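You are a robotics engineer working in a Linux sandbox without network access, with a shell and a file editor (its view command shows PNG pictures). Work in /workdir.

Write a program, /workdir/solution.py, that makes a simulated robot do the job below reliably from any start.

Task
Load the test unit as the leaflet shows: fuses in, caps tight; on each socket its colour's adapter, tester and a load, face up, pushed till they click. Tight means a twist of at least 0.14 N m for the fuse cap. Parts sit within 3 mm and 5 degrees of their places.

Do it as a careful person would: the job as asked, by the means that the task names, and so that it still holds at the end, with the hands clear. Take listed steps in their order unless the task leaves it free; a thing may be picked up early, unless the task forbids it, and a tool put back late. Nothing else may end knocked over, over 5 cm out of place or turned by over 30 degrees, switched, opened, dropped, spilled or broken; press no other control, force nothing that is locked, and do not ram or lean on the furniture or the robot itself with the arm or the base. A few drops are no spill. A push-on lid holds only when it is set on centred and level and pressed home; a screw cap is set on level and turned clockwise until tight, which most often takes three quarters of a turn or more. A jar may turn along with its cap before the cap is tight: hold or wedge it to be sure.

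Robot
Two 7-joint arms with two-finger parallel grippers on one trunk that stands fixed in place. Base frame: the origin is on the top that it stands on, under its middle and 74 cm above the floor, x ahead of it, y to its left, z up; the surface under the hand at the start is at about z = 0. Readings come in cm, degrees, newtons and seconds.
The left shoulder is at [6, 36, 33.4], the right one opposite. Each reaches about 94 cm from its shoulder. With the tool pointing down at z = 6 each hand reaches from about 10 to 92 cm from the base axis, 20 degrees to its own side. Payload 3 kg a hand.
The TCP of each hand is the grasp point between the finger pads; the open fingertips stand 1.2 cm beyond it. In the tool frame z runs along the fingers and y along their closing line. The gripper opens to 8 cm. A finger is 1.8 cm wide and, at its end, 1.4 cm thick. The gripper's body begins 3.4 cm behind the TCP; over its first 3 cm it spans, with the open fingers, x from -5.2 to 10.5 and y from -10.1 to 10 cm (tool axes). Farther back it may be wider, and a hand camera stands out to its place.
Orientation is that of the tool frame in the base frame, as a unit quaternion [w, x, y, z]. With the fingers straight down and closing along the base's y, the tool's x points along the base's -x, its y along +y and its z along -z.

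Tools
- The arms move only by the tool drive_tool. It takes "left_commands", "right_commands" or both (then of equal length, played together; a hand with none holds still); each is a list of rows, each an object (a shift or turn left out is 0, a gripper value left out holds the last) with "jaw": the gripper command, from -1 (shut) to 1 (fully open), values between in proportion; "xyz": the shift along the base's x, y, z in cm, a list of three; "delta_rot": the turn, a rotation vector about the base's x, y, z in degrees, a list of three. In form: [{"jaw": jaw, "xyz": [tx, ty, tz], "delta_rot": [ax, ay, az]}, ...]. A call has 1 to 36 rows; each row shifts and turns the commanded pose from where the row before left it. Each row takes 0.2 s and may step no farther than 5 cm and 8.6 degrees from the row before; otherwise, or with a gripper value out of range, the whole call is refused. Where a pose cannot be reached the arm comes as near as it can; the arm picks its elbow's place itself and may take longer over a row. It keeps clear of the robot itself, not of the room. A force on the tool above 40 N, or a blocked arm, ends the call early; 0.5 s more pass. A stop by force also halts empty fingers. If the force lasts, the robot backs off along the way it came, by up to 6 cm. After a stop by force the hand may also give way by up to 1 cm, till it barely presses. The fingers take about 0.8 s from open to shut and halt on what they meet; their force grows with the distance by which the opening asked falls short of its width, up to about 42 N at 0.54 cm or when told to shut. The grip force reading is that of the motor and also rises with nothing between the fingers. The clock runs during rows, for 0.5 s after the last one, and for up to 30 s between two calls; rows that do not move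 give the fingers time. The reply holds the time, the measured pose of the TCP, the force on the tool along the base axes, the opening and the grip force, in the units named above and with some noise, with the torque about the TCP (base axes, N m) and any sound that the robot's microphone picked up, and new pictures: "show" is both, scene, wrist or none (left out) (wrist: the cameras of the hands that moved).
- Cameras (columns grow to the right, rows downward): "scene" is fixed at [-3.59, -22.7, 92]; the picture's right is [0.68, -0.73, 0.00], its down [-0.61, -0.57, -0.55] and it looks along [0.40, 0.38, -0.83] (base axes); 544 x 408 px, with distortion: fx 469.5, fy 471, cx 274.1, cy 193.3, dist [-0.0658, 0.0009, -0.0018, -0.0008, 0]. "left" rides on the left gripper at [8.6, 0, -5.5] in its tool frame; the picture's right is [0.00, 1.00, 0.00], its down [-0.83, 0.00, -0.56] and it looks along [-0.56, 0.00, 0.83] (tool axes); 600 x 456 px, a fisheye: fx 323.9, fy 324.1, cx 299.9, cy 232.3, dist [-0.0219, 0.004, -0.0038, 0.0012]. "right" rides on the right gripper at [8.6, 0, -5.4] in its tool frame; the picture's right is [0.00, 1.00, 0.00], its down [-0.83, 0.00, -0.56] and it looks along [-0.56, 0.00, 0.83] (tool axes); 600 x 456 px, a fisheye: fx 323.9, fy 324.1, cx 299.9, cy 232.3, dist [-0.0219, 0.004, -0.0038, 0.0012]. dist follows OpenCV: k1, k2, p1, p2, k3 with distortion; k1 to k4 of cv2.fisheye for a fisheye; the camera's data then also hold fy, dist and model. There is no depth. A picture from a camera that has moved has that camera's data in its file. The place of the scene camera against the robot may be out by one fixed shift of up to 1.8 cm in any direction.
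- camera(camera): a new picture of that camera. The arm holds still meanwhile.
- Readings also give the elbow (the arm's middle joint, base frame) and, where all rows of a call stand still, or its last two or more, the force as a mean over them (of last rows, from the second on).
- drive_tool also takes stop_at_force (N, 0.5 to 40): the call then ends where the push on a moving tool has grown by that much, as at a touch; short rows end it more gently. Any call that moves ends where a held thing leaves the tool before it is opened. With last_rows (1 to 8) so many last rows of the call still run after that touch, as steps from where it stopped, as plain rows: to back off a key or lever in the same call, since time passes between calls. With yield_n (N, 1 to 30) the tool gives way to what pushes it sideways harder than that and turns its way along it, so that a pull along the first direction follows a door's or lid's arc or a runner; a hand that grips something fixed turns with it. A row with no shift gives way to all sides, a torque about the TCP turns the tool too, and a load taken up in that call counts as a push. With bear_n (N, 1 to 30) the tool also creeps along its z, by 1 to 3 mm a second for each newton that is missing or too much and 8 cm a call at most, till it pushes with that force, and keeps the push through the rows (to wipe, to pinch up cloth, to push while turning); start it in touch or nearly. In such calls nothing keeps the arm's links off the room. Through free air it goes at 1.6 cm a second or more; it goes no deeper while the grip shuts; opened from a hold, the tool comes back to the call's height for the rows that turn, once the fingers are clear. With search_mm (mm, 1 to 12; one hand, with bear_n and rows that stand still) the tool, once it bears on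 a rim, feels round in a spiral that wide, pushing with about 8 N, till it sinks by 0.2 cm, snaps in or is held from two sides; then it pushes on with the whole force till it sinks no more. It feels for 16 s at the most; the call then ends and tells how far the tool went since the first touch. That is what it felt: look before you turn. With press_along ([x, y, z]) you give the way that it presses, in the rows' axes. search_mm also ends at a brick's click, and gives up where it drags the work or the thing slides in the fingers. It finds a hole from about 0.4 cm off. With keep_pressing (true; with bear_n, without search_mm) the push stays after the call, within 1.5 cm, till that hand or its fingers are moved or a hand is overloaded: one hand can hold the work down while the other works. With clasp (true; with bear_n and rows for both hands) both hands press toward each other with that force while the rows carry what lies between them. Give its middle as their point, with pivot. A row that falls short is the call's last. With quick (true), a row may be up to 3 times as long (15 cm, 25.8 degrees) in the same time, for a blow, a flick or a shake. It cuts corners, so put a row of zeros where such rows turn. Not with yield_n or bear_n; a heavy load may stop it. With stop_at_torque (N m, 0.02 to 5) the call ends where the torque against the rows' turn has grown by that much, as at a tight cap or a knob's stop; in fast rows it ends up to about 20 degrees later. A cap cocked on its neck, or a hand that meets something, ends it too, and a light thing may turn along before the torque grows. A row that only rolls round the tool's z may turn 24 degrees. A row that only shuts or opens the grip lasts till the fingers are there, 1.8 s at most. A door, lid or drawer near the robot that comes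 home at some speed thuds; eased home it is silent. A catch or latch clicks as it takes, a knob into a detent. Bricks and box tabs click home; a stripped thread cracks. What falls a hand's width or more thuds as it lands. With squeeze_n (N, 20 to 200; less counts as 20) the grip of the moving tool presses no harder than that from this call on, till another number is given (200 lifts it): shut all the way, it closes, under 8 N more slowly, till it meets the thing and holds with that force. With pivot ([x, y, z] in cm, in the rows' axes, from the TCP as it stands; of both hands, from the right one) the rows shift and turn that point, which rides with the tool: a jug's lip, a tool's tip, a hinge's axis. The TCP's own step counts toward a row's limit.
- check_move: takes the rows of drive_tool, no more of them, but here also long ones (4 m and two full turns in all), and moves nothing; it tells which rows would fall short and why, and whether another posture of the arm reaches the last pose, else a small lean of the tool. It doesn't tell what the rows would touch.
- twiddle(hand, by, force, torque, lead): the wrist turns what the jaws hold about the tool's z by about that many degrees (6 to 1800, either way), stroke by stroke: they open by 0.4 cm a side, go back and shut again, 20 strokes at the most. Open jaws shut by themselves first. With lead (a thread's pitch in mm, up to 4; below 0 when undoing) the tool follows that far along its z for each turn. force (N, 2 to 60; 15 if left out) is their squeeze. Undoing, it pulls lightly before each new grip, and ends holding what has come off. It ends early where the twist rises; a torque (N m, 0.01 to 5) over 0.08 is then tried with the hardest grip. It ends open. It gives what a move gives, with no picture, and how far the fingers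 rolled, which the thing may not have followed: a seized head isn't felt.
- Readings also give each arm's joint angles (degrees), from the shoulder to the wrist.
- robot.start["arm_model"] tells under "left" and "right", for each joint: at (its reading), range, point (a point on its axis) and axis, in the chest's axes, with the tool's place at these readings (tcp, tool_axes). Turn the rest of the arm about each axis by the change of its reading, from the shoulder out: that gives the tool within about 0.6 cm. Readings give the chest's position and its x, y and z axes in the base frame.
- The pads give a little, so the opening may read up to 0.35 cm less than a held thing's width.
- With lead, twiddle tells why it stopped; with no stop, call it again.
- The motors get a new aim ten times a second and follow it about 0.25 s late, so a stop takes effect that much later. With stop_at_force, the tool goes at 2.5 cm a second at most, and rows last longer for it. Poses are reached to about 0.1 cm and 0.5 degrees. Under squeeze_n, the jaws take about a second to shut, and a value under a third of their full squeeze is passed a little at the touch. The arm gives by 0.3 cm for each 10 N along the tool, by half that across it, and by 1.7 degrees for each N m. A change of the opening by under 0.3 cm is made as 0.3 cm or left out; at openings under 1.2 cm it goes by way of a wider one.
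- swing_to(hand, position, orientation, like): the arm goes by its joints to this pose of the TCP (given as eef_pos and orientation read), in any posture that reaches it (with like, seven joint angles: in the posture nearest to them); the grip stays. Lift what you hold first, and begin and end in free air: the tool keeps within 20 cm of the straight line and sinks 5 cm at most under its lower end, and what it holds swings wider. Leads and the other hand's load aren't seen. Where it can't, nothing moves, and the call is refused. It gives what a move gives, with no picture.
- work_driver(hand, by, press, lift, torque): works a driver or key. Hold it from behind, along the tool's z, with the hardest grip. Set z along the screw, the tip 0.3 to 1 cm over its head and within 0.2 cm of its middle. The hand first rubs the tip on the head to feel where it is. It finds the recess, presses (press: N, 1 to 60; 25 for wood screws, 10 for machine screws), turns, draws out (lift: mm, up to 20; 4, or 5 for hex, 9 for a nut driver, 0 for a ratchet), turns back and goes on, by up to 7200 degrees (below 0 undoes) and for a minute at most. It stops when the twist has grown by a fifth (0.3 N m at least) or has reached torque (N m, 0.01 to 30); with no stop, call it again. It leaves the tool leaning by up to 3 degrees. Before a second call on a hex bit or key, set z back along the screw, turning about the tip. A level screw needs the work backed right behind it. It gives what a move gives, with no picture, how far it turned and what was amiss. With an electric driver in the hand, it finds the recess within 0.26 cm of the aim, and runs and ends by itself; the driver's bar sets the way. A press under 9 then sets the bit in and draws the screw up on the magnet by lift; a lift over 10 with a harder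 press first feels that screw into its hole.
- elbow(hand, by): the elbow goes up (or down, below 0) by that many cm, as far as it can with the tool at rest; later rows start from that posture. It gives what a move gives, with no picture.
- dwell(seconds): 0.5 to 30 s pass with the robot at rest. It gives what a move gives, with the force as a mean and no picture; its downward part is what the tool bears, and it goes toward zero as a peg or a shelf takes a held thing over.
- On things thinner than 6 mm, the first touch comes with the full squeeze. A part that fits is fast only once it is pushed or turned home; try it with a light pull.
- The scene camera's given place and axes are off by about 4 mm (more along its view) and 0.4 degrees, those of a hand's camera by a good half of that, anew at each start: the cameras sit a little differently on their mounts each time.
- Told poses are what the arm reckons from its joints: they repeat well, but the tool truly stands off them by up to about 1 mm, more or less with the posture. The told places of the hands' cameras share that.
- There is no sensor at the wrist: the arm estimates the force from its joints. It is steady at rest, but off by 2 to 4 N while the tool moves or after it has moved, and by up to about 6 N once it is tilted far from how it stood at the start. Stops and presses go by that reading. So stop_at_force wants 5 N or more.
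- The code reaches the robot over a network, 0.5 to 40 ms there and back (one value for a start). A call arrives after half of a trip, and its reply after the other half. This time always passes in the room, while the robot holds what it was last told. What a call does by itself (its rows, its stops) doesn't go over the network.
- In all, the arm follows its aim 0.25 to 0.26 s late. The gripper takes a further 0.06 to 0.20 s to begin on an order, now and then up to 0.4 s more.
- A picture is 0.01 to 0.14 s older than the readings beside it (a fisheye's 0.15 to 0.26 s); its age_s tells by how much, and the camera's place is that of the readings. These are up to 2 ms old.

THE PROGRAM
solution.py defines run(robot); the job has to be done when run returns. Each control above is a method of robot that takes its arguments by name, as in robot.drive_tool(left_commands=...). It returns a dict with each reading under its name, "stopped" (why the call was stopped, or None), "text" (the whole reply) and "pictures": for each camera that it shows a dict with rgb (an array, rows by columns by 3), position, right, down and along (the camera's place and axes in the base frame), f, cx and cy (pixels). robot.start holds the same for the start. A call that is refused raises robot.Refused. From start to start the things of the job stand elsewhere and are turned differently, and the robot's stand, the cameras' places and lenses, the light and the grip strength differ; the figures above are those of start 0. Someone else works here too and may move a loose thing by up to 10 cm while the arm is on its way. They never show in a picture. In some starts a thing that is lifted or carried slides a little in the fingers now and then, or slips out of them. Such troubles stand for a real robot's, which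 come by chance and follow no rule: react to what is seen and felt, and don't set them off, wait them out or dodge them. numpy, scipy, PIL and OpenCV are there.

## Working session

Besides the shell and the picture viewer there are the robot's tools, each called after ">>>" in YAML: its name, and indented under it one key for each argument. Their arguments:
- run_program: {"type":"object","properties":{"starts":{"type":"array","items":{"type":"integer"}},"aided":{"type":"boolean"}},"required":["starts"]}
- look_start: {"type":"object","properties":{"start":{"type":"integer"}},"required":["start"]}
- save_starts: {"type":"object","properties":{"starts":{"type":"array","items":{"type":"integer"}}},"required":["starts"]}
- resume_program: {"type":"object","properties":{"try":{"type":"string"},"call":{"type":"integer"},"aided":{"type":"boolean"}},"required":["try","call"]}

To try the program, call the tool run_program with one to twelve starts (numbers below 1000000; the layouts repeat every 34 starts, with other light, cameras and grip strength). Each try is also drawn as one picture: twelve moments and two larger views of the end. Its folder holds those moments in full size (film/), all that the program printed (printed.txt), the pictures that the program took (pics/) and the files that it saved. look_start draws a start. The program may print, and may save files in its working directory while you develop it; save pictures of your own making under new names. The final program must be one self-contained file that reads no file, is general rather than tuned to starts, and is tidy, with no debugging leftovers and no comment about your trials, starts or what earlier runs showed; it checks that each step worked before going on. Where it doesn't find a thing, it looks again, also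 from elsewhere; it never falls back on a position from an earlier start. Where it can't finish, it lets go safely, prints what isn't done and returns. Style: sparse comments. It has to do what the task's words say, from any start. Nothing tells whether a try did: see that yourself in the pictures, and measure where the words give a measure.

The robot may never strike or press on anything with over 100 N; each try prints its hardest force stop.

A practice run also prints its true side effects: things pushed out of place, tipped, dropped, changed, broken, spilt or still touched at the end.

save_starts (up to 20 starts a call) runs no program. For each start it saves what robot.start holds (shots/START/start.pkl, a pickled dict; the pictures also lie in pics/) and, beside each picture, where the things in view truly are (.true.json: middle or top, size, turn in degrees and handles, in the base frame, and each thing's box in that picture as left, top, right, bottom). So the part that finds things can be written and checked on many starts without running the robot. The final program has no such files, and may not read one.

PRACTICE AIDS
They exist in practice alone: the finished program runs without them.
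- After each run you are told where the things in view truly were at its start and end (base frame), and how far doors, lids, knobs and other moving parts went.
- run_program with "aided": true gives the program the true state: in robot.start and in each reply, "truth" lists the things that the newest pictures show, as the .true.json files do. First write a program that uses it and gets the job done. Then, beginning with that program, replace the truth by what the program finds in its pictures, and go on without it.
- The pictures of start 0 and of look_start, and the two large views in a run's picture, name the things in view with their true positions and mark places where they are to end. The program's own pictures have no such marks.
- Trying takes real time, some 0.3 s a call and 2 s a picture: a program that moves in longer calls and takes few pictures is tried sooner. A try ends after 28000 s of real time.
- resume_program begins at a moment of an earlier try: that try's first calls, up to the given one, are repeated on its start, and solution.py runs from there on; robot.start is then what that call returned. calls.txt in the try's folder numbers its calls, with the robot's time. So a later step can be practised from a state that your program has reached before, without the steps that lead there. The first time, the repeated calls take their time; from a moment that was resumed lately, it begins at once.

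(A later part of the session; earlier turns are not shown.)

```bash
cd /workdir; cat src/c_shape.py src/d_parts.py
```

```text
# What is larger inside an outline than outside, as weights of red, green and blue; "any" has no sign.
SIGNALS = {"red": (1, -0.5, -0.5), "yellow": (0.5, 0.5, -1), "green": (-0.5, 1, -0.5), "blue": (-0.5, -0.5, 1),
           "gold": (0.7, 0.3, -1), "dark": (-0.33, -0.33, -0.33), "any": (0.33, 0.33, 0.33)}


class Shape:
    """Points on a thing's edges. An edge shows when just one of the two faces beside it is turned to the camera."""

    def __init__(self):
        self.samples, self.signless = np.zeros((0, 6, 3)), np.zeros(0, bool)

    def edge(self, a, b, faces, inside, signal, at=None):
        a, b = np.array(a, float), np.array(b, float)
        count = max(1, round(np.linalg.norm(b - a) / 0.3))
        at = np.linspace(0, 1, count + 2)[1:-1] if at is None else at
        rows = [(a + t * (b - a), unit_vector(b - a), *faces, inside, SIGNALS[signal]) for t in at]
        self.samples = np.concatenate([self.samples, rows])
        self.signless = np.r_[self.signless, [signal == "any"] * len(rows)]
        return self

    def mark(self, low, high, normal, signal, sign=1):
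        """A flat rectangle on a face; with sign -1 the signal lies round it."""
        first, second = np.flatnonzero(np.equal(normal, 0))
        corners = np.array([low, low, high, high], float)
        corners[1, first], corners[3, first] = high[first], low[first]
        for a, b in zip(corners, np.roll(corners, -1, 0)):
            middle = (a + b) / 2
            self.edge(a, b, (normal, (0, 0, 0)), middle + sign * (corners.mean(0) - middle), signal)
        return self

    def prism(self, section, axis, low, high, signal, ends=("solid", "solid")):
        """A convex body along an axis. An end is solid, a border to another colour, or left out."""
        along, ring = np.eye(3)[axis], np.insert(section, axis, 0, 1)
        after = np.roll(ring, -1, 0)
        normals = unit_vector(np.cross(after - ring, along))
        normals *= np.sign((normals * ring).sum(1))[:, None]
        middle = along * (low + high) / 2
        for a, b, before, normal in zip(ring, after, np.roll(normals, 1, 0), normals):
            self.edge(a + low * along, a + high * along, (before, normal), middle, signal)
            for end, place, sign in zip(ends, (low, high), (-1, 1)):
                if end:
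                    face, inside = (sign * along, middle) if end == "solid" else ((0, 0, 0), (a + b) / 2 + middle)
                    self.edge(a + place * along, b + place * along, (normal, face), inside, signal)
        return self

    def match(self, view, frame, reach, level):
        """Looks across each edge that should show for the step in the picture that belongs to it."""
        points, tangents, first, second, inside, weights = np.moveaxis(self.samples, 1, 0)
        sight = frame.local((0, 0, 0)) - points
        pixels = view.lens(frame(points))
        shows = (((first * sight).sum(1) > 0) != ((second * sight).sum(1) > 0)) & view.sees(pixels, level)
        points, pixels, weights, signless = points[shows], pixels[shows], weights[shows], self.signless[shows]
        across = unit_vector(view.lens(frame(points + 0.01 * tangents[shows])) - pixels)[:, ::-1] * (1, -1)
        across *= np.where(((view.lens(frame(inside[shows])) - pixels) * across).sum(1) < 0, -1, 1)[:, None]
        offsets = np.arange(-reach - 1.5, reach + 1.6, 0.5)
        line = view.sample(view.rgb, pixels[:, None] + offsets[:, None] * across[:, None])
        signal, light = (line * weights[:, None]).sum(2), line.mean(2)
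        step = signal[:, 4:] - signal[:, :-4]
        step[signless] = abs(step[signless])
        before, peak, after, offsets = step[:, :-2], step[:, 1:-1], step[:, 2:], offsets[3:-3]
        contrast = peak / (light[:, 3:-3] + 25) * ((peak >= before) & (peak > after))
        best = np.arange(len(points)), (np.sqrt(contrast.clip(0)) / (1 + (offsets / reach) ** 2)).argmax(1)
        before, peak, after = before[best], peak[best], after[best]
        offset = offsets[best[1]] + 0.25 * (before - after) / np.minimum(before - 2 * peak + after, -1e-6)
        trust = ramp(contrast[best], 0.015, 0.06)
        return points, across, pixels + (offset * (trust > 0))[:, None] * across, trust


def fit(shape, views, place, spread, reaches=(6, 3, 2), level=2, start=None):
    """Fits a shape's edges to the views. place(step, view) is its frame in the camera's axes.

    Returns the step, which is expected to lie within the spread, and the share of edges that were found.
    """
    step, spread = np.zeros(len(spread)) if start is None else np.array(start, float), np.array(spread, float)
    for reach in reaches:
        found = [shape.match(view, place(step, view), reach, level) for view in views]
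        trust = np.concatenate([match[3] for match in found])
        if len(trust) < 12:
            return step, 0.0

        def misses(step):
            return np.concatenate([((view.lens(place(step, view)(points)) - target) * across).sum(1)
                                   for view, (points, across, target, _) in zip(views, found)])

        miss = misses(step)
        slopes = np.transpose([(misses(step + 1e-3 * d) - miss) * 1e3 for d in np.diag(spread)])
        change = np.zeros(len(step))
        for _ in range(5):
            weighted = slopes.T * trust / (1 + ((miss + slopes @ change) / (0.3 * reach)) ** 2) / 2
            change = -np.linalg.solve(weighted @ slopes + np.eye(len(step)), weighted @ miss + step / spread)
        step = step + change * spread
    return step, float(np.mean(trust * ramp(abs(miss + slopes @ change), 1.6, 0.8)))


def rounded(half_width, half_height, radius):
    angles = np.radians(np.arange(4)[:, None] * 90 + np.linspace(0, 90, 4 if radius else 1)).ravel()
    middles = np.repeat([(1, 1), (-1, 1), (-1, -1), (1, -1)], len(angles) // 4, 0)
    return middles * (half_width - radius, half_height - radius) + radius * np.c_[np.cos(angles), np.sin(angles)]


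def circle(radius):
    angles = np.radians(np.arange(0, 360, 15))
    return radius * np.c_[np.cos(angles), np.sin(angles)]


def unit_shape(channels=range(4)):
    shape = Shape()
    for channel, (x0, x1, half, z) in itertools.product(channels, UNIT_MARKS):
        y = CHANNEL_Y[channel]
        shape.mark((x0, y - half, z), (x1, y + half, z), (0, 0, 1), COLOURS[channel])
    return shape


def pad_shape():
    shape = Shape()
    for side in (-1, 1):
        inner, outer = 4.1 * side, 4.97 * side
        corners = [(-1.07, inner, -0.43), (-1.07, outer, -0.43), (0.9, outer, -0.43), (0.9, outer, 0.98),
                   (0.9, inner, 0.98)]
        for a, b in zip(corners, corners[1:]):
            shape.edge(a, b, ((1, 0, 0), (0, 0, 0)), (0.9, inner, -0.2), "dark", np.linspace(0.2, 0.8, 6))
    return shape


def calibrate(views, unit):
    """The unit's frame, the error of the camera's mount and the support for both.

    The open finger pads tell where the camera sits; the unit, seen from several sides, tells how it is turned.
    """
    def pads(step, view):
        return view.told.nudged(step).inverse() @ view.tool

    def camera(step, view):
        return view.tool.nudged([0, 0, 0, *step[4:]]) @ pads(seat, view).inverse()

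    def marks(step, view):
        return camera(step, view).inverse() @ unit.nudged([*step[:3], 0, 0, step[3]])

    shape, spread = pad_shape(), (0.25, 0.25, 0.35, 0.2, 0.2, 0.2)
    tries = [fit(shape, views[::3], pads, spread, (10, 6, 4), 1, np.r_[offset * (0.4, 0.4, 0.7), 0, 0, 0])
             for offset in grid(*[(-1, 0, 1)] * 3).reshape(-1, 3)]
    seat, sure = fit(shape, views, pads, spread, (4, 3), 1, max(tries, key=lambda found: found[1])[0])
    step, support = fit(unit_shape(), views, marks, (1, 1, 0.03, 2, 0.2, 0.2, 0.03), (14, 8, 4, 3, 2))
    mount = views[0].told.inverse() @ camera(step, views[0])
    return Frame.flat(*unit(step[:3])[:2], 0, unit.yaw + step[3]), mount, min(sure, support)


def fit_flat(shape, views, frame, spread=(0.5, 0.5, 0.1, 10), reaches=(6, 3, 2), level=2):
    """Fits a thing that stands level, by x, y, z and yaw."""
    def moved(step):
        return frame.nudged([*step[:3], 0, 0, step[3]])

    step, support = fit(shape, views, lambda step, view: view.camera.inverse() @ moved(step), spread, reaches, level)
    return moved(step), support


# Plugs lie along x with the origin in the front face; fuses and caps stand along z on their origin.
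# size: the body as low and high corner. nose: the plug's length. grip: the TCP in the part's axes.
Kind = collections.namedtuple("Kind", "size nose grip squeeze")
KINDS = {
    "fuse": Kind(((-0.5, -0.5, 0), (0.5, 0.5, 3.8)), 0, (0, 0, 3.4), 20),
    "cap": Kind(((-1.4, -1.4, 0), (1.4, 1.4, 2.8)), 0, (0, 0, 2.4), 42),
    "adapter": Kind(((-5.0, -2.2, -1.4), (0, 2.2, 1.4)), 1.6, (-3.3, 0, 0.5), 200),
    "tester": Kind(((-5.5, -1.2, -0.8), (0, 1.2, 0.8)), 1.2, (-3.5, 0, 0.6), 200),
    "load": Kind(((-4.0, -1.4, -1.0), (0, 1.4, 1.0)), 1.2, (-2.4, 0, 0.5), 200),
}


@functools.cache
def part_shape(kind, colour):
    shape, rear = Shape(), (-1, 0, 0)
    if kind == "fuse":
        return shape.prism(circle(0.48), 2, 0, 3.75, "any")
    if kind == "cap":
        return shape.prism(circle(1.41), 2, 0, 2.7, "dark")
    if kind == "adapter":
        section = rounded(2.155, 1.385, 0.42)
        shape.prism(section, 0, -3.73, 0, colour, ("border", "solid"))
        shape.prism(section, 0, -4.93, -3.73, "any", ("solid", None))
        return shape.mark((-4.93, -0.64, -0.16), (-4.93, 0.64, 0.25), rear, "dark")
    if kind == "tester":
        shape.prism(rounded(1.166, 0.765, 0.16), 0, -5.5, 0, colour)
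        shape.mark((-4.34, -0.83, 0.765), (-0.96, 0.83, 0.765), (0, 0, 1), colour, -1)
        return shape.mark((-5.5, -0.63, -0.18), (-5.5, 0.63, 0.23), rear, colour, -1)
    return shape.prism(rounded(1.384, 0.975, 0), 0, -4.07, 0, "gold")


class Part:
    def __init__(self, kind, colour, frame, score=0.0):
        self.kind, self.colour, self.frame, self.score = kind, colour, frame, score
        self.size, self.nose, self.grip, self.squeeze = KINDS[kind]
        self.shape = part_shape(kind, colour)

    @property
    def middle(self):
        return self.frame(np.mean(self.size, 0))

    def __str__(self):
        return f"{self.colour or ''} {self.kind}".strip()


def block(length, width, gap, weight):
    """A stamp for a filled rectangle with nothing round it."""
    x, y = length / 2, width / 2
    rim = [(-x, x, y + gap, y + gap + 0.7), (-x, x, -y - gap - 0.7, -y - gap),
           (x + gap, x + gap + 0.7, -y, y), (-x - gap - 0.7, -x - gap, -y, y)]
    return [(1, 0.2 - x, x - 0.2, 0.2 - y, y - 0.2)] + [(-weight / 4, *box) for box in rim]


def blobs(views, kind, colour, xs, ys, cell):
    """Per place on the table, how much it looks like the middle of a part, and at which yaw."""
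    def layer(name, *heights):
        return np.min([plan_view(views, name, grid(xs, ys, [z])[:, :, 0]) for z in heights], 0)

    if kind == "fuse":
        image, boxes = layer("speck", 0.5, 1.2, 2.6, 3.4) + layer("glint", 3.8), block(0.9, 0.9, 0.5, 0.9)
    elif kind == "cap":
        image, boxes = layer("dark", 0.6, 2.6), block(2.3, 2.3, 0.35, 0.9)
    elif kind == "adapter":
        image, boxes = layer(colour, 2.9), block(3.7, 4.3, 0.4, 1.6)
    elif kind == "tester":
        image, boxes = layer(colour, 1.6), block(5.7, 2.6, 0.4, 1.2) + [(-0.6, -1.25, 1.25, -0.5, 0.5)]
    else:
        image, boxes = layer("gold", 1.6), block(4.0, 2.8, 0.4, 1.6)
    scores = np.array([cv2.filter2D(image, -1, stamp(boxes, yaw, cell))
                       for yaw in range(0, 180 if KINDS[kind].nose else 1, 10)])
    return scores.max(0), 10 * scores.argmax(0)


def shows_plug(views, frame):
    """How well the tip of a USB plug shows in front of a part."""
    tip, corners = Shape(), [(0.5, -0.6, 0.22), (1.2, -0.6, 0.22), (1.2, 0.6, 0.22), (0.5, 0.6, 0.22)]
    for a, b in zip(corners, corners[1:]):
        tip.edge(a, b, ((0, 0, 1), (0, 0, 0)), (0.8, 0, 0.22), "any", (0.2, 0.4, 0.6, 0.8))
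    return fit_flat(tip, views, frame, (0.1, 0.05, 0.05, 1), (2, 2))[1]


def shows_glass(views, frame):
    """How much a rod looks like a fuse: pale, warmer in tone than what lies beside it, and standing free."""
    marks = []
    for view in views:
        side = unit_vector(np.cross(view.camera.origin - frame.origin, frame.axes[:, 2]))
        axis = frame(np.outer(np.linspace(0.5, 3.5, 7), (0, 0, 1)))
        pixels = view.pixel(axis[:, None] + np.outer((-1.1, -0.85, -0.2, 0.2, 0.85, 1.1), side))
        left, rod, right = view.sample(view.rgb, pixels).reshape(7, 3, 2, 3).mean(2).transpose(1, 0, 2)
        warmth = [(strip[:, 0] - strip[:, 2]) / (strip.mean(1) + 20) for strip in (left, rod, right)]
        warm = ramp(warmth[1] - np.maximum(warmth[0], warmth[2]), 0, 0.04)
        alone = ramp(abs(left - right).mean(1) / (rod.mean(1) + 20), 0.25, 0.05)
        pale = view.sample(view.colour("plain"), pixels)[:, 2:4].mean(1) / 255
        marks += list(((warm + alone) / 2 + (pale - 1))[view.sees(pixels).all(1)])
    return np.mean(marks or [0])


def find_parts(views, kind, colour, low, high):
    """The parts of a kind between two corners of the table, likeliest first."""
    cell, (size, nose, *_) = 0.25, KINDS[kind]
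    xs, ys = (np.arange(a, b, cell) for a, b in zip(low, high))
    strength, yaws = blobs(views, kind, colour, xs, ys, cell)
    peaks = np.argwhere((strength == ndimage.maximum_filter(strength, 7)) & (strength > 0.08))
    peaks = sorted(peaks, key=lambda peak: -strength[tuple(peak)])[:{"fuse": 80, "cap": 24, "load": 8}.get(kind, 3)]
    found = []
    for i, j in peaks:
        place = np.array([xs[i], ys[j], -size[0][2]])
        near = [view for view in views if view.sees(view.pixel(place[None]))[0]]
        near = sorted(near, key=lambda view: np.linalg.norm(view.camera.origin - place))[:5]
        tries = []
        for flip in range(0, 360, {"adapter": 90, "tester": 180, "load": 180}.get(kind, 360)) if near else ():
            front = 1.85 if kind == "adapter" else -np.mean(size, 0)[0]
            frame = Frame.flat(*place, yaws[i, j] + flip) @ Frame((front, 0, 0))
            frame, score = fit_flat(part_shape(kind, colour), near, frame, (0.5, 0.5, 0.1, 8), (7, 4, 3, 2))
            if kind == "fuse":
                score = 0.6 * score + 0.4 * shows_glass(near, frame) + 0.1 * plan_view(near, "glint", frame([[0, 0, 3.8]]))[0]
            plug = shows_plug(near, frame) if kind in ("tester", "load") else 0
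            tries.append((score + plug, Part(kind, colour, frame, score * ramp(strength[i, j], -0.1, 0.2))))
        found += [max(tries, key=lambda one: one[0])[1]] if tries else []
    parts = []
    for part in sorted(found, key=lambda part: -part.score):
        if all(np.linalg.norm(part.middle - other.middle) > 1.8 * size[1][1] for other in parts):
            parts.append(part)
    return parts
```

```bash
cd /workdir; cat src/m_arm.py; cat mk.py devtail.py e3.py; cat ld.py t7.py t6.py
```

```text
class Arm:
    """One arm. Rows are steps from the commanded pose, so that pose is kept here as `aim`."""

    def __init__(self, robot, side):
        self.robot, self.side, self.reply = robot, side, robot.start
        model = robot.start["arm_model"][side]
        x, y, self.height = np.add(model["point"][0], robot.start["chest position"])
        self.shoulder = np.array([x, y])
        self.sense = np.sign(model["axis"][0][2])
        self.roll_range = np.sort(-self.sense * np.array(model["range"][6]))
        self.aim = self.frame
        self.mount = Frame()

    def read(self, name):
        return self.reply[f"{self.side}_{name}"]

    @property
    def frame(self):
        w, x, y, z = self.read("orientation")
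        return Frame(self.read("eef_pos"), Rotation.from_quat([x, y, z, w]).as_matrix())

    @property
    def pose(self):
        closing, along = self.aim.axes[:, 1], self.aim.axes[:, 2]
        yaw = np.degrees(np.arctan2(-closing[0], closing[1]))
        return np.r_[self.aim.origin, yaw, np.degrees(np.arctan2(-along @ turn("z", yaw)[:, 0], -along[2]))]

    def look(self):
        picture = self.robot.camera(camera=self.side)["pictures"][self.side]
        view = View(picture, self.read("grip_width"), self.mount)
        view.tool = self.frame
        return view

    def polar(self, pose):
        """The pose as the wrist's radius and bearing from the shoulder, height, roll and pitch."""
        x, y = (Frame.tool(pose)((0, 0, -WRIST))[:2] - self.shoulder)
        bearing = np.degrees(np.arctan2(y, x))
        middle = self.roll_range.mean()
        return np.array([np.hypot(x, y), bearing, pose[2], wrap(pose[3] - bearing - middle) + middle, pose[4]])

    def reaches(self, pose):
        tool = Frame.tool(pose)
        span = np.r_[self.shoulder, self.height] - tool((0, 0, -WRIST))
        span -= 8.8 * unit_vector(span - tool.axes[:, 2] * (span @ tool.axes[:, 2]))
        roll = self.polar(pose)[3]
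        return 21.3 < np.linalg.norm(span) < 70 and self.roll_range[0] + 10 < roll < self.roll_range[1] - 10

    def arc(self, start, goal):
        """Poses that take the wrist round the shoulder, which keeps it out of the arm's dead zone."""
        poses = []
        for radius, bearing, z, roll, pitch in np.linspace(self.polar(start), self.polar(goal), 25)[1:]:
            lean = turn("z", bearing + roll)[:2, 0] * WRIST * np.sin(np.radians(pitch))
            poses.append(np.r_[self.shoulder + radius * turn("z", bearing)[:2, 0] - lean, z, bearing + roll, pitch])
        return poses

    def rows(self, poses, step=4.8):
        """Evenly filled rows along the polyline through the poses, and the frame they end in."""
        frames = [self.aim] + [p if isinstance(p, Frame) else Frame.tool(p) for p in poses]
        places = np.array([f.origin for f in frames])
        turns = Rotation.from_matrix([f.axes for f in frames])
        cost = np.maximum(np.linalg.norm(np.diff(places, axis=0), axis=1) / step,
                          np.degrees((turns[1:] * turns[:-1].inv()).magnitude()) / 8.4)
        clock = np.r_[0, np.cumsum(np.where(cost > 1.2, np.ceil(cost), cost + 1e-6))]
        ticks = np.linspace(0, clock[-1], int(np.ceil(clock[-1] - 1e-3)) + 1 + (clock[-1] <= 1e-3))
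        places = np.transpose([np.interp(ticks, clock, c) for c in places.T])
        turns = Slerp(clock, turns)(ticks)
        steps = zip(np.diff(places, axis=0), (turns[1:] * turns[:-1].inv()).as_rotvec(degrees=True))
        return [{"xyz": shift.tolist(), "delta_rot": spin.tolist()} for shift, spin in steps]

    def can_follow(self, poses):
        rows = self.rows(poses, step=12)
        reply = self.robot.check_move(**{f"{self.side}_commands": rows[:36]})
        return "every row is in reach" in reply["text"]

    def send(self, rows, **options):
        """Plays the rows and returns why they ended early, or None."""
        for first in range(0, len(rows), 36):
            start, chunk = self.aim, rows[first:first + 36]
            self.reply = self.robot.drive_tool(**{f"{self.side}_commands": chunk}, **options)
            for row in chunk:
                spin = Rotation.from_rotvec(row.get("delta_rot", (0, 0, 0)), degrees=True).as_matrix()
                self.aim = Frame(self.aim.origin + row.get("xyz", 0), spin @ self.aim.axes)
            stopped = self.reply["stopped"] or ("out of reach" if "out of reach" in self.reply["text"] else None)
            if stopped and "stop_at_force" in options and "now the measured" not in stopped:
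                way = unit_vector(self.aim.origin - start.origin)
                self.aim = Frame(start.origin + way * ((self.frame.origin - start.origin) @ way), start.axes)
            elif stopped or "bear_n" in options:
                self.aim = self.frame
            if stopped:
                return stopped
        return None

    def move(self, *poses, step=4.8, opening=None, rest=0, **options):
        rows = self.rows(poses, step) + [{}] * rest
        if opening is not None:
            rows[0]["jaw"] = opening / 4 - 1
        return self.send(rows, **options)


import sys,glob
src=''.join(open(f).read() for f in sorted(glob.glob('/workdir/src/*.py')))
if sys.argv[1]=='final': out=src.rstrip()+'\n'
else: out=src+open('/workdir/devtail.py').read()+'\n'+open('/workdir/'+sys.argv[1]).read()
open('/workdir/solution.py','w').write(out); compile(out,'solution.py','exec'); print(len(out.split('\n')),'lines')


import pickle as _pk, time as _tm
np.set_printoptions(precision=2, suppress=True, linewidth=220)
class Recorder:
    def __init__(s, robot):
        s.r = robot; s.start = robot.start; s.Refused = robot.Refused; s.f = open('rec.pkl', 'wb'); s.n = 0; s.last = robot.start; s.t0 = _tm.time()
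        s.put('start', {}, robot.start)
    def put(s, name, k, reply):
        d = dict(reply)
        if d.get('pictures'):
            d['pictures'] = {c: dict(p, rgb=cv2.imencode('.png', p['rgb'], [cv2.IMWRITE_PNG_COMPRESSION, 1])[1]) for c, p in d['pictures'].items()}
        _pk.dump((name, k, d), s.f); s.f.flush()
    def __getattr__(s, name):
        def call(**k):
            s.n += 1
            try: reply = getattr(s.r, name)(**k)
            except s.r.Refused as e:
                s.put(name, k, {'refused': str(e)}); print('   REFUSED', name, e); raise
            s.put(name, k, reply)
            if 'time' in reply: s.last = reply
            odd = [l[:220] for l in reply.get('text', '').split('\n') if 'out of reach' in l or (l.startswith('stopped') and 'as was asked' not in l) or l.startswith('heard')]
            if odd and name != 'check_move': print('   [%d] t=%s' % (s.n, reply.get('time')), odd)
            return reply
        return call
SURVEY = [(-5, -30, 32, 30, 20), (-22, -28, 32, 15, 24), (-22, -9, 32, 0, 24), (-5, -14, 27, 65, 12), (-5, -6, 32, 0, 20),
          (-5, 14, 27, -65, 12), (-22, 9, 32, 0, 24), (-22, 28, 32, -15, 24), (-5, 30, 32, -30, 20)]
def eye(unit,x,y,z,yaw,pitch):
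    yaw+=unit.yaw
    return np.r_[unit((x,y,z))-Frame.tool((0,0,0,yaw,pitch))(CAMERA_IN_TOOL),yaw,pitch]
def run(robot):
    robot=Recorder(robot)
    sc,unit=find_unit([View(p) for p in robot.start['pictures'].values()])
    arms=sorted((Arm(robot,s) for s in ('left','right')),key=lambda a:np.linalg.norm(a.shoulder-unit.origin[:2]))
    arm,idle=arms
    out=np.sign(idle.shoulder[1])
    for a in (idle,arm):
        r,b,z,roll,p=a.polar(a.pose)
        way=[np.r_[a.shoulder+min(r,42)*turn('z',b)[:2,0],35,0,0]]
        if a is idle: way+=a.arc(way[0],np.r_[a.shoulder+36*turn('z',35*out)[:2,0],38,0,0])
        a.move(*way)
    for v in SURVEY:
        arm.move(*arm.arc(arm.pose,eye(unit,*v)),rest=1); arm.look()
import glob,sys,types
def source(): return ''.join(open(f).read() for f in sorted(glob.glob('/workdir/src/*.py')))
open('/workdir/built.py','w').write(source())
sys.path.insert(0,'/workdir')
from built import *
import pickle,time,json
from tools import montage
np.set_printoptions(precision=2,suppress=True,linewidth=200)
def rec(run):
    f=open(glob.glob(f'/workdir/runs/{run}*/rec.pkl')[0] if '_' not in run else f'/workdir/runs/{run}/rec.pkl','rb'); out=[]
    while True:
        try: n,k,d=pickle.load(f)
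        except EOFError: return out
        for p in (d.get('pictures') or {}).values(): p['rgb']=cv2.imdecode(p['rgb'],1)
        out.append((n,k,d))
def pics(R): return [p for n,k,d in R if n=='camera' for p in d['pictures'].values()]
def show(v,rot=True):
    im=np.uint8(np.clip(v.rgb*(.6+.2*v.free[...,None]),0,255))[...,::-1]
    return cv2.rotate(im,cv2.ROTATE_180) if rot else im.copy()
def truths(R,upto=None):
    T={}
    for n,k,d in R[:upto]:
        for t in d.get('truth') or []: T[(t['name'],tuple(t['centre']))]=t
    return list(T.values())
def survey(run,n=9):
    R=rec(run); idx=[i for i,r in enumerate(R) if r[0]=='camera'][:n]
    V=[]
    for i in idx:
        h=R[i][1]['camera']; d=[x[2] for x in R[:i] if 'time' in x[2]][-1]; w,x,y,z=d[h+'_orientation']
        v=View(R[i][2]['pictures'][h],d[h+'_grip_width']); v.tool=Frame(d[h+'_eef_pos'],Rotation.from_quat([x,y,z,w]).as_matrix()); V.append(v)
    return V,truths(R,idx[-1]+1),R
RUNS=sorted([p.split('/')[-2] for p in glob.glob('/workdir/runs/02[4567]*/rec.pkl')],key=lambda r:int(r.split('start')[1]))
def looks(run,skip=9):
    R=rec(run); last=R[0][2]; out=[]
    for i,(n,k,d) in enumerate(R):
        if 'time' in d: last=d
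        if n=='camera':
            h=k['camera']; w,x,y,z=last[h+'_orientation']
            out.append((d['pictures'][h],Frame(last[h+'_eef_pos'],Rotation.from_quat([x,y,z,w]).as_matrix()),last[h+'_grip_width'],last.get('truth')))
    return out[skip:]

def calibrated(run):
    V,T,R=survey(run)
    y=min((20,-20,30),key=lambda y:abs(y-np.mean([t['centre'][1] for t in T if t['name']=='power adapter'])+23.5))
    u,m,sup=calibrate(V,Frame.flat(45.3,y+.3))
    for v in V: v.camera=v.told@m
    return V,T,u,m,sup
def overlay(v,shape,F,level=2,k=3,crop=True,reach=3,pad=25):
    "F in camera axes"
    P,A,Tg,w=shape.match(v,F,reach,level); px=v.lens(F(P))
    im=cv2.resize(np.uint8(255*np.clip(v.rgb/230,0,1)**.7)[...,::-1],None,fx=k,fy=k,interpolation=cv2.INTER_CUBIC)
    for p,t in zip(px,w): cv2.circle(im,tuple(np.int32((p+.5)*k).tolist()),1,(255,0,255) if t>.5 else (255,255,0),-1)
    if crop and len(px):
        a=np.int32(np.maximum(px.min(0)-pad,0)*k); b=np.int32((px.max(0)+pad)*k); im=im[a[1]:b[1],a[0]:b[0]]
    return cv2.rotate(im,cv2.ROTATE_180)
def R_(n): return [r for r in RUNS if r.endswith('start%d'%n)][0]
def ortho(V,lo,hi,z,cell=.1):
    P=grid(np.arange(lo[0],hi[0],cell),np.arange(lo[1],hi[1],cell),[z])[:,:,0]; tot=0; W=1e-3
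    for v in V:
        px=v.pixel(P); w=v.sees(px)*(900/((P-v.camera.origin)**2).sum(-1))**3; tot=tot+v.sample(v.rgb,px)*w[...,None]; W=W+w
    return np.uint8(np.clip(tot/W[...,None]*1.2,0,255))[::-1,::-1,::-1].copy()
def draw(im,p,hi,cell=.1,col=(255,0,255),txt=''):
    (x0,y0,_),(x1,y1,_)=p.size; Q=p.frame([(x0,y0,0),(x1,y0,0),(x1+p.nose,0,0),(x1,y1,0),(x0,y1,0)])[:,:2]
    q=np.int32((np.array(hi)-Q)[:,::-1]/cell); cv2.polylines(im,[q],True,col,1); cv2.putText(im,txt,tuple(q.max(0).tolist()),0,.4,col)
from ld import *
def coher(V,lo,hi,zs,cell=.35):
    xs,ys=(np.arange(a,b,cell) for a,b in zip(lo,hi)); out=[]
    best=[np.zeros(v.free.shape,np.float32) for v in V]
    def sight(v,z):
        P=np.float32(grid(xs,ys,[z])[:,:,0]); px=v.pixel(P); d2=((P-v.camera.origin)**2).sum(-1)
        return px,np.float32(cv2.erode(np.uint8(v.sees(px)),np.ones((3,3)))*np.minimum(1,(1100/d2)**2))
    for z in zs:
        S=W=N=W2=0; SS=[sight(v,z) for v in V]
        for v,(px,w) in zip(V,SS):
            im=np.log(cv2.GaussianBlur(v.sample(v.rgb,px),(0,0),.7)+25)
            g=np.dstack([cv2.Sobel(im,-1,1,0),cv2.Sobel(im,-1,0,1)])
            g=g/np.sqrt((g*g).sum(2)+1.0)[...,None]
            S=S+g*w[...,None]; W=W+w; N=N+w*w*(g*g).sum(2); W2=W2+w*w
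        c=cv2.GaussianBlur(np.float32(((S*S).sum(2)-N)/(W*W-W2+.3)),(0,0),1); out.append(c)
        for b,(px,w) in zip(best,SS):
            k=(w>0)&(c>.1); q=np.int32(px[k]+.5); np.maximum.at(b,(q[:,1],q[:,0]),c[k])
    best=[cv2.dilate(b,np.ones((3,3))) for b in best]; C=[]
    for z,c in zip(zs,out):
        S=0;W=1e-3
        for v,b in zip(V,best):
            px,w=sight(v,z); S=S+w*v.sample(b,px); W=W+w
        C.append(c*(c>.9*S/W))
    return np.array(C)
ims=[]
for n in (17,0):
    V,T,u,m,s=calibrated(R_(n)); lo,hi=u.origin[:2]+(-42,-54),u.origin[:2]+(24,54)
    t=time.time(); zs=np.arange(0,13,.6); C=coher(V,lo,hi,zs); print(time.time()-t)
    for thr in(.2,.35):
        h=((C>thr)*(zs[:,None,None]+.1)).max(0)
        im=cv2.applyColorMap(np.uint8(h*19),cv2.COLORMAP_TURBO)*(h>0)[...,None]
        ims.append(cv2.resize(np.uint8(im)[::-1,::-1],None,fx=2.9,fy=2.9,interpolation=0))
montage(ims,'v/a.png',2)
from ld import *
from ba import KIND,tframe
runs=[R_(int(a)) for a in sys.argv[1:]] or RUNS
for r in runs:
    V,T,u,m,s=calibrated(r); t0=time.time(); lo,hi=u.origin[:2]+(-42,-45),u.origin[:2]+(22,45); out=[]; AP=[]
    for kind,col,n in [('fuse',None,4),('cap',None,4),('load',None,4)]+[(k,c,1) for k in('adapter','tester') for c in COLOURS]:
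        F=find_parts(V,kind,col,lo,hi); TT=[tframe(t) for t in T if KIND[t['name']]==kind]; o=[]; spare=len(TT)<4 and col in(None,'blue')
        AP+=[(p.kind,p.colour,p.frame,p.score) for p in F[:n]]
        for i,p in enumerate(F[:n+2]):
            e=min([(np.linalg.norm((f.origin-p.frame.origin)[:2]),abs(wrap(f.yaw-p.frame.yaw)) if p.nose else 0) for f in TT])
            ok=e[0]<.6 and e[1]<6
            if i<n and not ok and spare and e[0]>2.7 and not(p.nose and abs(wrap(p.frame.yaw))>60): ok=True; spare=False
            if i==n-1: o.append('%.0f'%(100*p.score))
            if i==n: o.append('/%.0f'%(100*p.score))
            if (i<n and not ok) or (i>=n and ok and n>1): o.append('[!%d %s %.1f %.0f]'%(i,u.local(p.middle)[:2].round(),*e))
        if len(F)<n: o.append('MISSING')
        out.append(kind[0]+(col or ' ')[0]+''.join(o))
    pickle.dump((AP,u,m),open('det/%s.pkl'%r,'wb'))
    print(r[9:],' '.join(out),'%.0fs'%(time.time()-t0),flush=True)
```

View /workdir/start0/pics/000_scene.png

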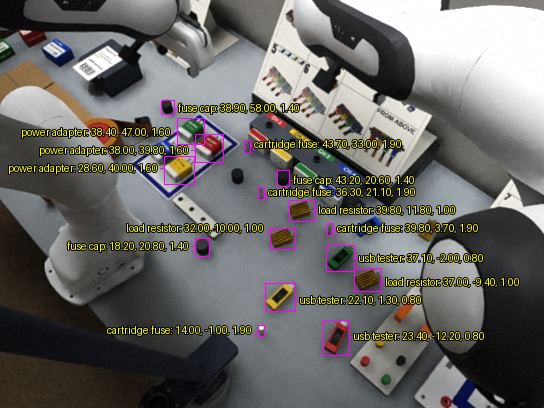

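```bash
cd /workdir; ls runs; cat runs/013_start0/printed.txt | cut -c1-200 | head -120
```

```text
002_start1
004_start0
005_start0
006_start0
007_start0
008_start0
009_start0
010_start0
011_start0
012_start0
013_start0
014_start0
015_start0
016_start0
017_start0
018_start0
019_start0
020_start0
021_start0
022_start0
023_start0
024_start24
024_start8
025_start1
025_start10
025_start11
025_start12
025_start13
025_start2
025_start3
025_start4
025_start5
025_start6
025_start7
025_start9
026_start0
026_start14
026_start15
026_start16
026_start17
026_start18
026_start19
026_start20
026_start21
026_start22
027_start23
027_start25
027_start26
027_start27
027_start28
027_start29
027_start30
027_start31
027_start32
027_start33
tw ([49.7, 23.8, 7.7], -173.0, 0) t 54.5 [49.68, 23.73, 8.72] rot [  0.73  -0.24 -71.77] F [-2.0, -1.2, 1.7] M [0.0, -0.09, 0.0] w 2.71 20.7 | the force on the tool passed its limit at 40 N (the readi
.7
left_joint angles: [-5.7, 13.9, 19.2, 146.0, -14.2, 20.9, -45.6]
left_elbow: [21.41, 34.8, 62.2]
right_eef_pos: [34.98, -30.03, 34.96]
right_orientation: [0.0, 0.0, 1.0, 0.0]
right_wrist_force: [0.6, 0.0, 0.0]
right_moment: [-0.13, 0.07, -0.1]
right_grip_width: 7.99
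right_grasp_force: 0.0
right_joint angles: [-1.8, -49.5, 11.6, 157.6, 9.3, 71.5, 2.8]
right_elbow: [-12.7, -33.8, 60.09]
chest position: [-0.01, -0.01, 33.38]
chest axes: [[1.0, 0.0, 0.0], [0.0, 1.0, 0.0], [0.0, 0.0, 1.0]]
stops so far: 1, the hardest at 40 N
stopped: the force on the tool passed its limit at 40 N (the readings are from after the stop); the commanded pose is now the measured one
fingers rolled: 63.0
strokes: 2
tw ([49.7, 23.8, 7.7], -174.0, 0) t 71.4 [49.69, 23.69, 8.72] rot [  0.12  -0.86 -70.78] F [-0.8, 0.3, 0.2] M [-0.03, -0.12, 0.01] w 4.2 0.1 | the twist at the wrist rose to the torque asked for ['fin
t_grip_width: 4.2
left_grasp_force: 0.1
left_joint angles: [-5.6, 13.9, 19.1, 146.2, -12.4, 20.3, -46.2]
left_elbow: [21.29, 34.79, 62.19]
right_eef_pos: [34.98, -30.03, 34.96]
right_orientation: [0.0, 0.0, 1.0, 0.0]
right_wrist_force: [0.8, 0.0, 0.0]
right_mean force: [0.68, -0.06, -0.04]
right_moment: [-0.12, 0.07, -0.1]
right_grip_width: 7.99
right_grasp_force: 0.0
right_joint angles: [-1.8, -49.5, 11.6, 157.6, 9.3, 71.5, 2.8]
right_elbow: [-12.7, -33.8, 60.09]
chest position: [-0.01, -0.01, 33.38]
chest axes: [[1.0, 0.0, 0.0], [0.0, 1.0, 0.0], [0.0, 0.0, 1.0]]
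stops so far: 1, the hardest at 40 N
fingers rolled: 64.0
strokes: 3
stopped: the twist at the wrist rose to the torque asked for
shut t 76.4 [49.7, 23.73, 8.7] rot [ 0.12  0.   35.75] F [-2.1, 2.0, 0.1] M [0.0, -0.06, 0.01] w 2.71 41.8 |  []
turn ([49.7, 23.8, 7.7], -176.0, 0) t 77.6 [49.69, 23.73, 8.7] rot [ 0.23  0.   33.83] F [-0.8, 0.7, -0.1] M [-0.06, -0.07, 0.02] w 2.71 41.7 |  []
turn ([49.7, 23.8, 7.7], -178.0, 0) t 78.7 [49.69, 23.73, 8.69] rot [ 0.12  0.   32.05] F [-1.0, 0.2, -0.1] M [0.02, -0.01, 0.05] w 2.71 42.2 |  []
turn ([49.7, 23.8, 7.6], -180.0, 0) t 79.8 [49.69, 23.73, 8.69] rot [ 0.12  0.   29.91] F [-0.9, -0.4, 0.3] M [-0.01, -0.03, 0.07] w 2.71 42.1 |  []
turn ([49.7, 23.8, 7.6], 178.0, 0) t 80.9 [49.69, 23.73, 8.69] rot [ 0.12  0.   28.13] F [-0.7, -0.9, 1.2] M [0.04, -0.07, 0.11] w 2.71 42.1 |  []
turn ([49.7, 23.8, 7.6], 176.0, 0) t 82.1 [49.69, 23.73, 8.69] rot [ 0.12  0.   25.77] F [-0.3, -1.2, 1.0] M [0.0, 0.07, 0.07] w 2.71 42.7 |  []
turn ([49.7, 23.8, 7.6], 174.0, 0) t 83.2 [49.69, 23.73, 8.69] rot [ 0.12  0.   24.01] F [-0.2, -0.9, 0.6] M [0.03, 0.08, 0.09] w 2.71 41.8 |  []
turn ([49.7, 23.8, 7.6], 172.0, 0) t 84.3 [49.69, 23.73, 8.69] rot [ 0.12  0.   22.15] F [0.2, -1.0, 1.0] M [0.11, 0.01, 0.11] w 2.71 42.2 |  []
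turn ([49.7, 23.8, 7.6], 170.0, 0) t 85.5 [49.69, 23.73, 8.69] rot [ 0.12  0.   19.81] F [0.0, -0.9, 0.5] M [0.11, 0.0, 0.06] w 2.71 41.8 |  []
turn ([49.7, 23.8, 7.6], 168.0, 0) t 86.6 [49.69, 23.73, 8.69] rot [ 0.12  0.   18.06] F [-0.5, -0.8, 0.5] M [0.04, -0.09, 0.04] w 2.71 42.3 |  []
turn ([49.7, 23.8, 7.6], 166.0, 0) t 87.7 [49.69, 23.73, 8.69] rot [ 0.11  0.   16.21] F [-0.8, -0.5, 0.4] M [-0.08, -0.14, 0.04] w 2.71 41.3 |  []
turn ([49.7, 23.8, 7.6], 164.0, 0) t 88.8 [49.69, 23.73, 8.69] rot [ 0.11  0.   13.78] F [-0.8, -1.2, 1.1] M [0.05, -0.22, -0.01] w 2.71 42.1 |  []
turn ([49.7, 23.8, 7.6], 162.0, 0) t 90.0 [49.68, 23.73, 8.68] rot [ 0.11  0.   11.71] F [-1.5, -1.5, 1.6] M [0.14, -0.2, -0.02] w 2.71 42.3 |  []
turn ([49.7, 23.8, 7.6], 160.0, 0) t 91.1 [49.68, 23.73, 8.68] rot [ 0.11  0.   10.21] F [-0.9, -1.7, 1.4] M [0.18, -0.17, -0.04] w 2.71 41.9 |  []
turn ([49.7, 23.8, 7.6], 158.0, 0) t 92.2 [49.68, 23.73, 8.67] rot [0.11 0.   8.15] F [-0.2, -1.3, 1.3] M [0.11, -0.03, -0.01] w 2.71 42.2 |  []
turn ([49.7, 23.8, 7.6], 156.0, 0) t 93.3 [49.68, 23.73, 8.67] rot [ 0.   -0.23  5.84] F [-0.7, -0.9, 0.8] M [0.1, -0.16, 0.06] w 2.71 42.0 |  []
turn ([49.7, 23.8, 7.6], 154.0, 0) t 94.5 [49.68, 23.73, 8.67] rot [ 0.11 -0.23  3.67] F [-0.5, -1.1, 1.1] M [0.01, -0.11, 0.12] w 2.71 42.0 |  []
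turn ([49.7, 23.8, 7.6], 152.0, 0) t 95.6 [49.68, 23.73, 8.67] rot [ 0.11 -0.23  1.95] F [-0.9, -0.7, 1.7] M [-0.08, -0.13, 0.04] w 2.71 42.4 |  []
turn ([49.7, 23.8, 7.6], 150.0, 0) t 96.7 [49.68, 23.73, 8.67] rot [ 0.11 -0.23  0.11] F [-1.2, -0.9, 1.2] M [0.05, -0.2, -0.03] w 2.71 41.7 |  []
turn ([49.7, 23.8, 7.6], 148.0, 0) t 97.9 [49.68, 23.73, 8.67] rot [ 0.11 -0.23 -2.18] F [-0.9, 0.0, 1.0] M [0.03, -0.14, -0.01] w 2.71 42.2 |  []
turn ([49.7, 23.8, 7.6], 146.0, 0) t 99.0 [49.68, 23.73, 8.67] rot [ 0.11 -0.23 -4.36] F [-1.0, 0.2, 0.9] M [-0.13, -0.16, -0.02] w 2.71 41.9 |  []
turn ([49.7, 23.8, 7.6], 144.0, 0) t 100.1 [49.68, 23.73, 8.67] rot [ 0.11 -0.23 -5.96] F [-1.2, 0.0, 0.7] M [-0.16, -0.23, -0.06] w 2.71 42.3 |  []
turn ([49.7, 23.8, 7.6], 142.0, 0) t 101.2 [49.68, 23.73, 8.67] rot [ 0.11 -0.23 -8.26] F [-1.3, -0.4, 0.3] M [-0.13, -0.34, 0.0] w 2.71 42.2 |  []
turn ([49.7, 23.8, 7.6], 140.0, 0) t 102.4 [49.68, 23.73, 8.67] rot [  0.11  -0.23 -10.33] F [-1.6, 0.5, 0.4] M [-0.2, -0.36, 0.03] w 2.71 42.3 |  []
turn ([49.7, 23.8, 7.6], 138.0, 0) t 103.5 [49.68, 23.73, 8.67] rot [  0.11  -0.23 -12.06] F [-1.4, 0.4, 0.4] M [-0.09, -0.24, 0.01] w 2.71 42.2 |  []
turn ([49.7, 23.8, 7.6], 136.0, 0) t 104.6 [49.68, 23.73, 8.67] rot [  0.11  -0.23 -13.89] F [-0.6, 0.8, 0.5] M [-0.22, -0.17, -0.04] w 2.71 41.9 |  []
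turn ([49.7, 23.8, 7.6], 134.0, 0) t 105.8 [49.68, 23.73, 8.67] rot [  0.11  -0.23 -16.1 ] F [-0.6, 0.4, 0.0] M [-0.27, -0.17, 0.07] w 2.71 42.5 |  []
turn ([49.7, 23.8, 7.6], 132.0, 0) t 106.9 [49.68, 23.74, 8.66] rot [  0.12  -0.23 -18.06] F [-0.2, 0.3, -0.3] M [-0.23, -0.07, 0.06] w 2.71 42.5 |  []
turn ([49.7, 23.8, 7.6], 130.0, 0) t 108.0 [49.68, 23.74, 8.66] rot [  0.12  -0.23 -19.92] F [0.3, 0.0, -0.4] M [-0.14, -0.04, 0.04] w 2.71 41.5 |  []
turn ([49.7, 23.8, 7.6], 128.0, 0) t 109.1 [49.68, 23.74, 8.66] rot [  0.12  -0.23 -22.26] F [0.7, -0.1, -0.4] M [-0.04, 0.02, 0.04] w 2.71 41.9 |  []
turn ([49.7, 23.8, 7.6], 126.0, 0) t 110.3 [49.68, 23.74, 8.66] rot [  0.12  -0.23 -23.9 ] F [0.7, -0.2, 0.5] M [-0.05, 0.03, 0.06] w 2.71 42.0 |  []
turn ([49.7, 23.8, 7.6], 124.0, 0) t 111.4 [49.68, 23.74, 8.66] rot [  0.    -0.23 -26.13] F [0.5, -1.0, 0.5] M [0.03, 0.07, 0.08] w 2.71 41.6 |  []
turn ([49.7, 23.8, 7.6], 122.0, 0) t 112.5 [49.68, 23.74, 8.66] rot [  0.    -0.23 -27.88] F [-0.1, -1.3, 0.5] M [0.11, 0.03, 0.13] w 2.71 42.0 |  []
turn ([49.7, 23.8, 7.6], 120.0, 0) t 113.7 [49.68, 23.74, 8.66] rot [  0.    -0.23 -30.16] F [-0.6, -1.2, 0.9] M [0.08, -0.13, 0.03] w 2.71 42.2 |  []
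turn ([49.7, 23.8, 7.6], 118.0, 0) t 114.8 [49.68, 23.74, 8.66] rot [  0.    -0.23 -31.94] F [-0.7, -0.5, 0.5] M [-0.06, -0.1, 0.08] w 2.71 42.1 |  []
```

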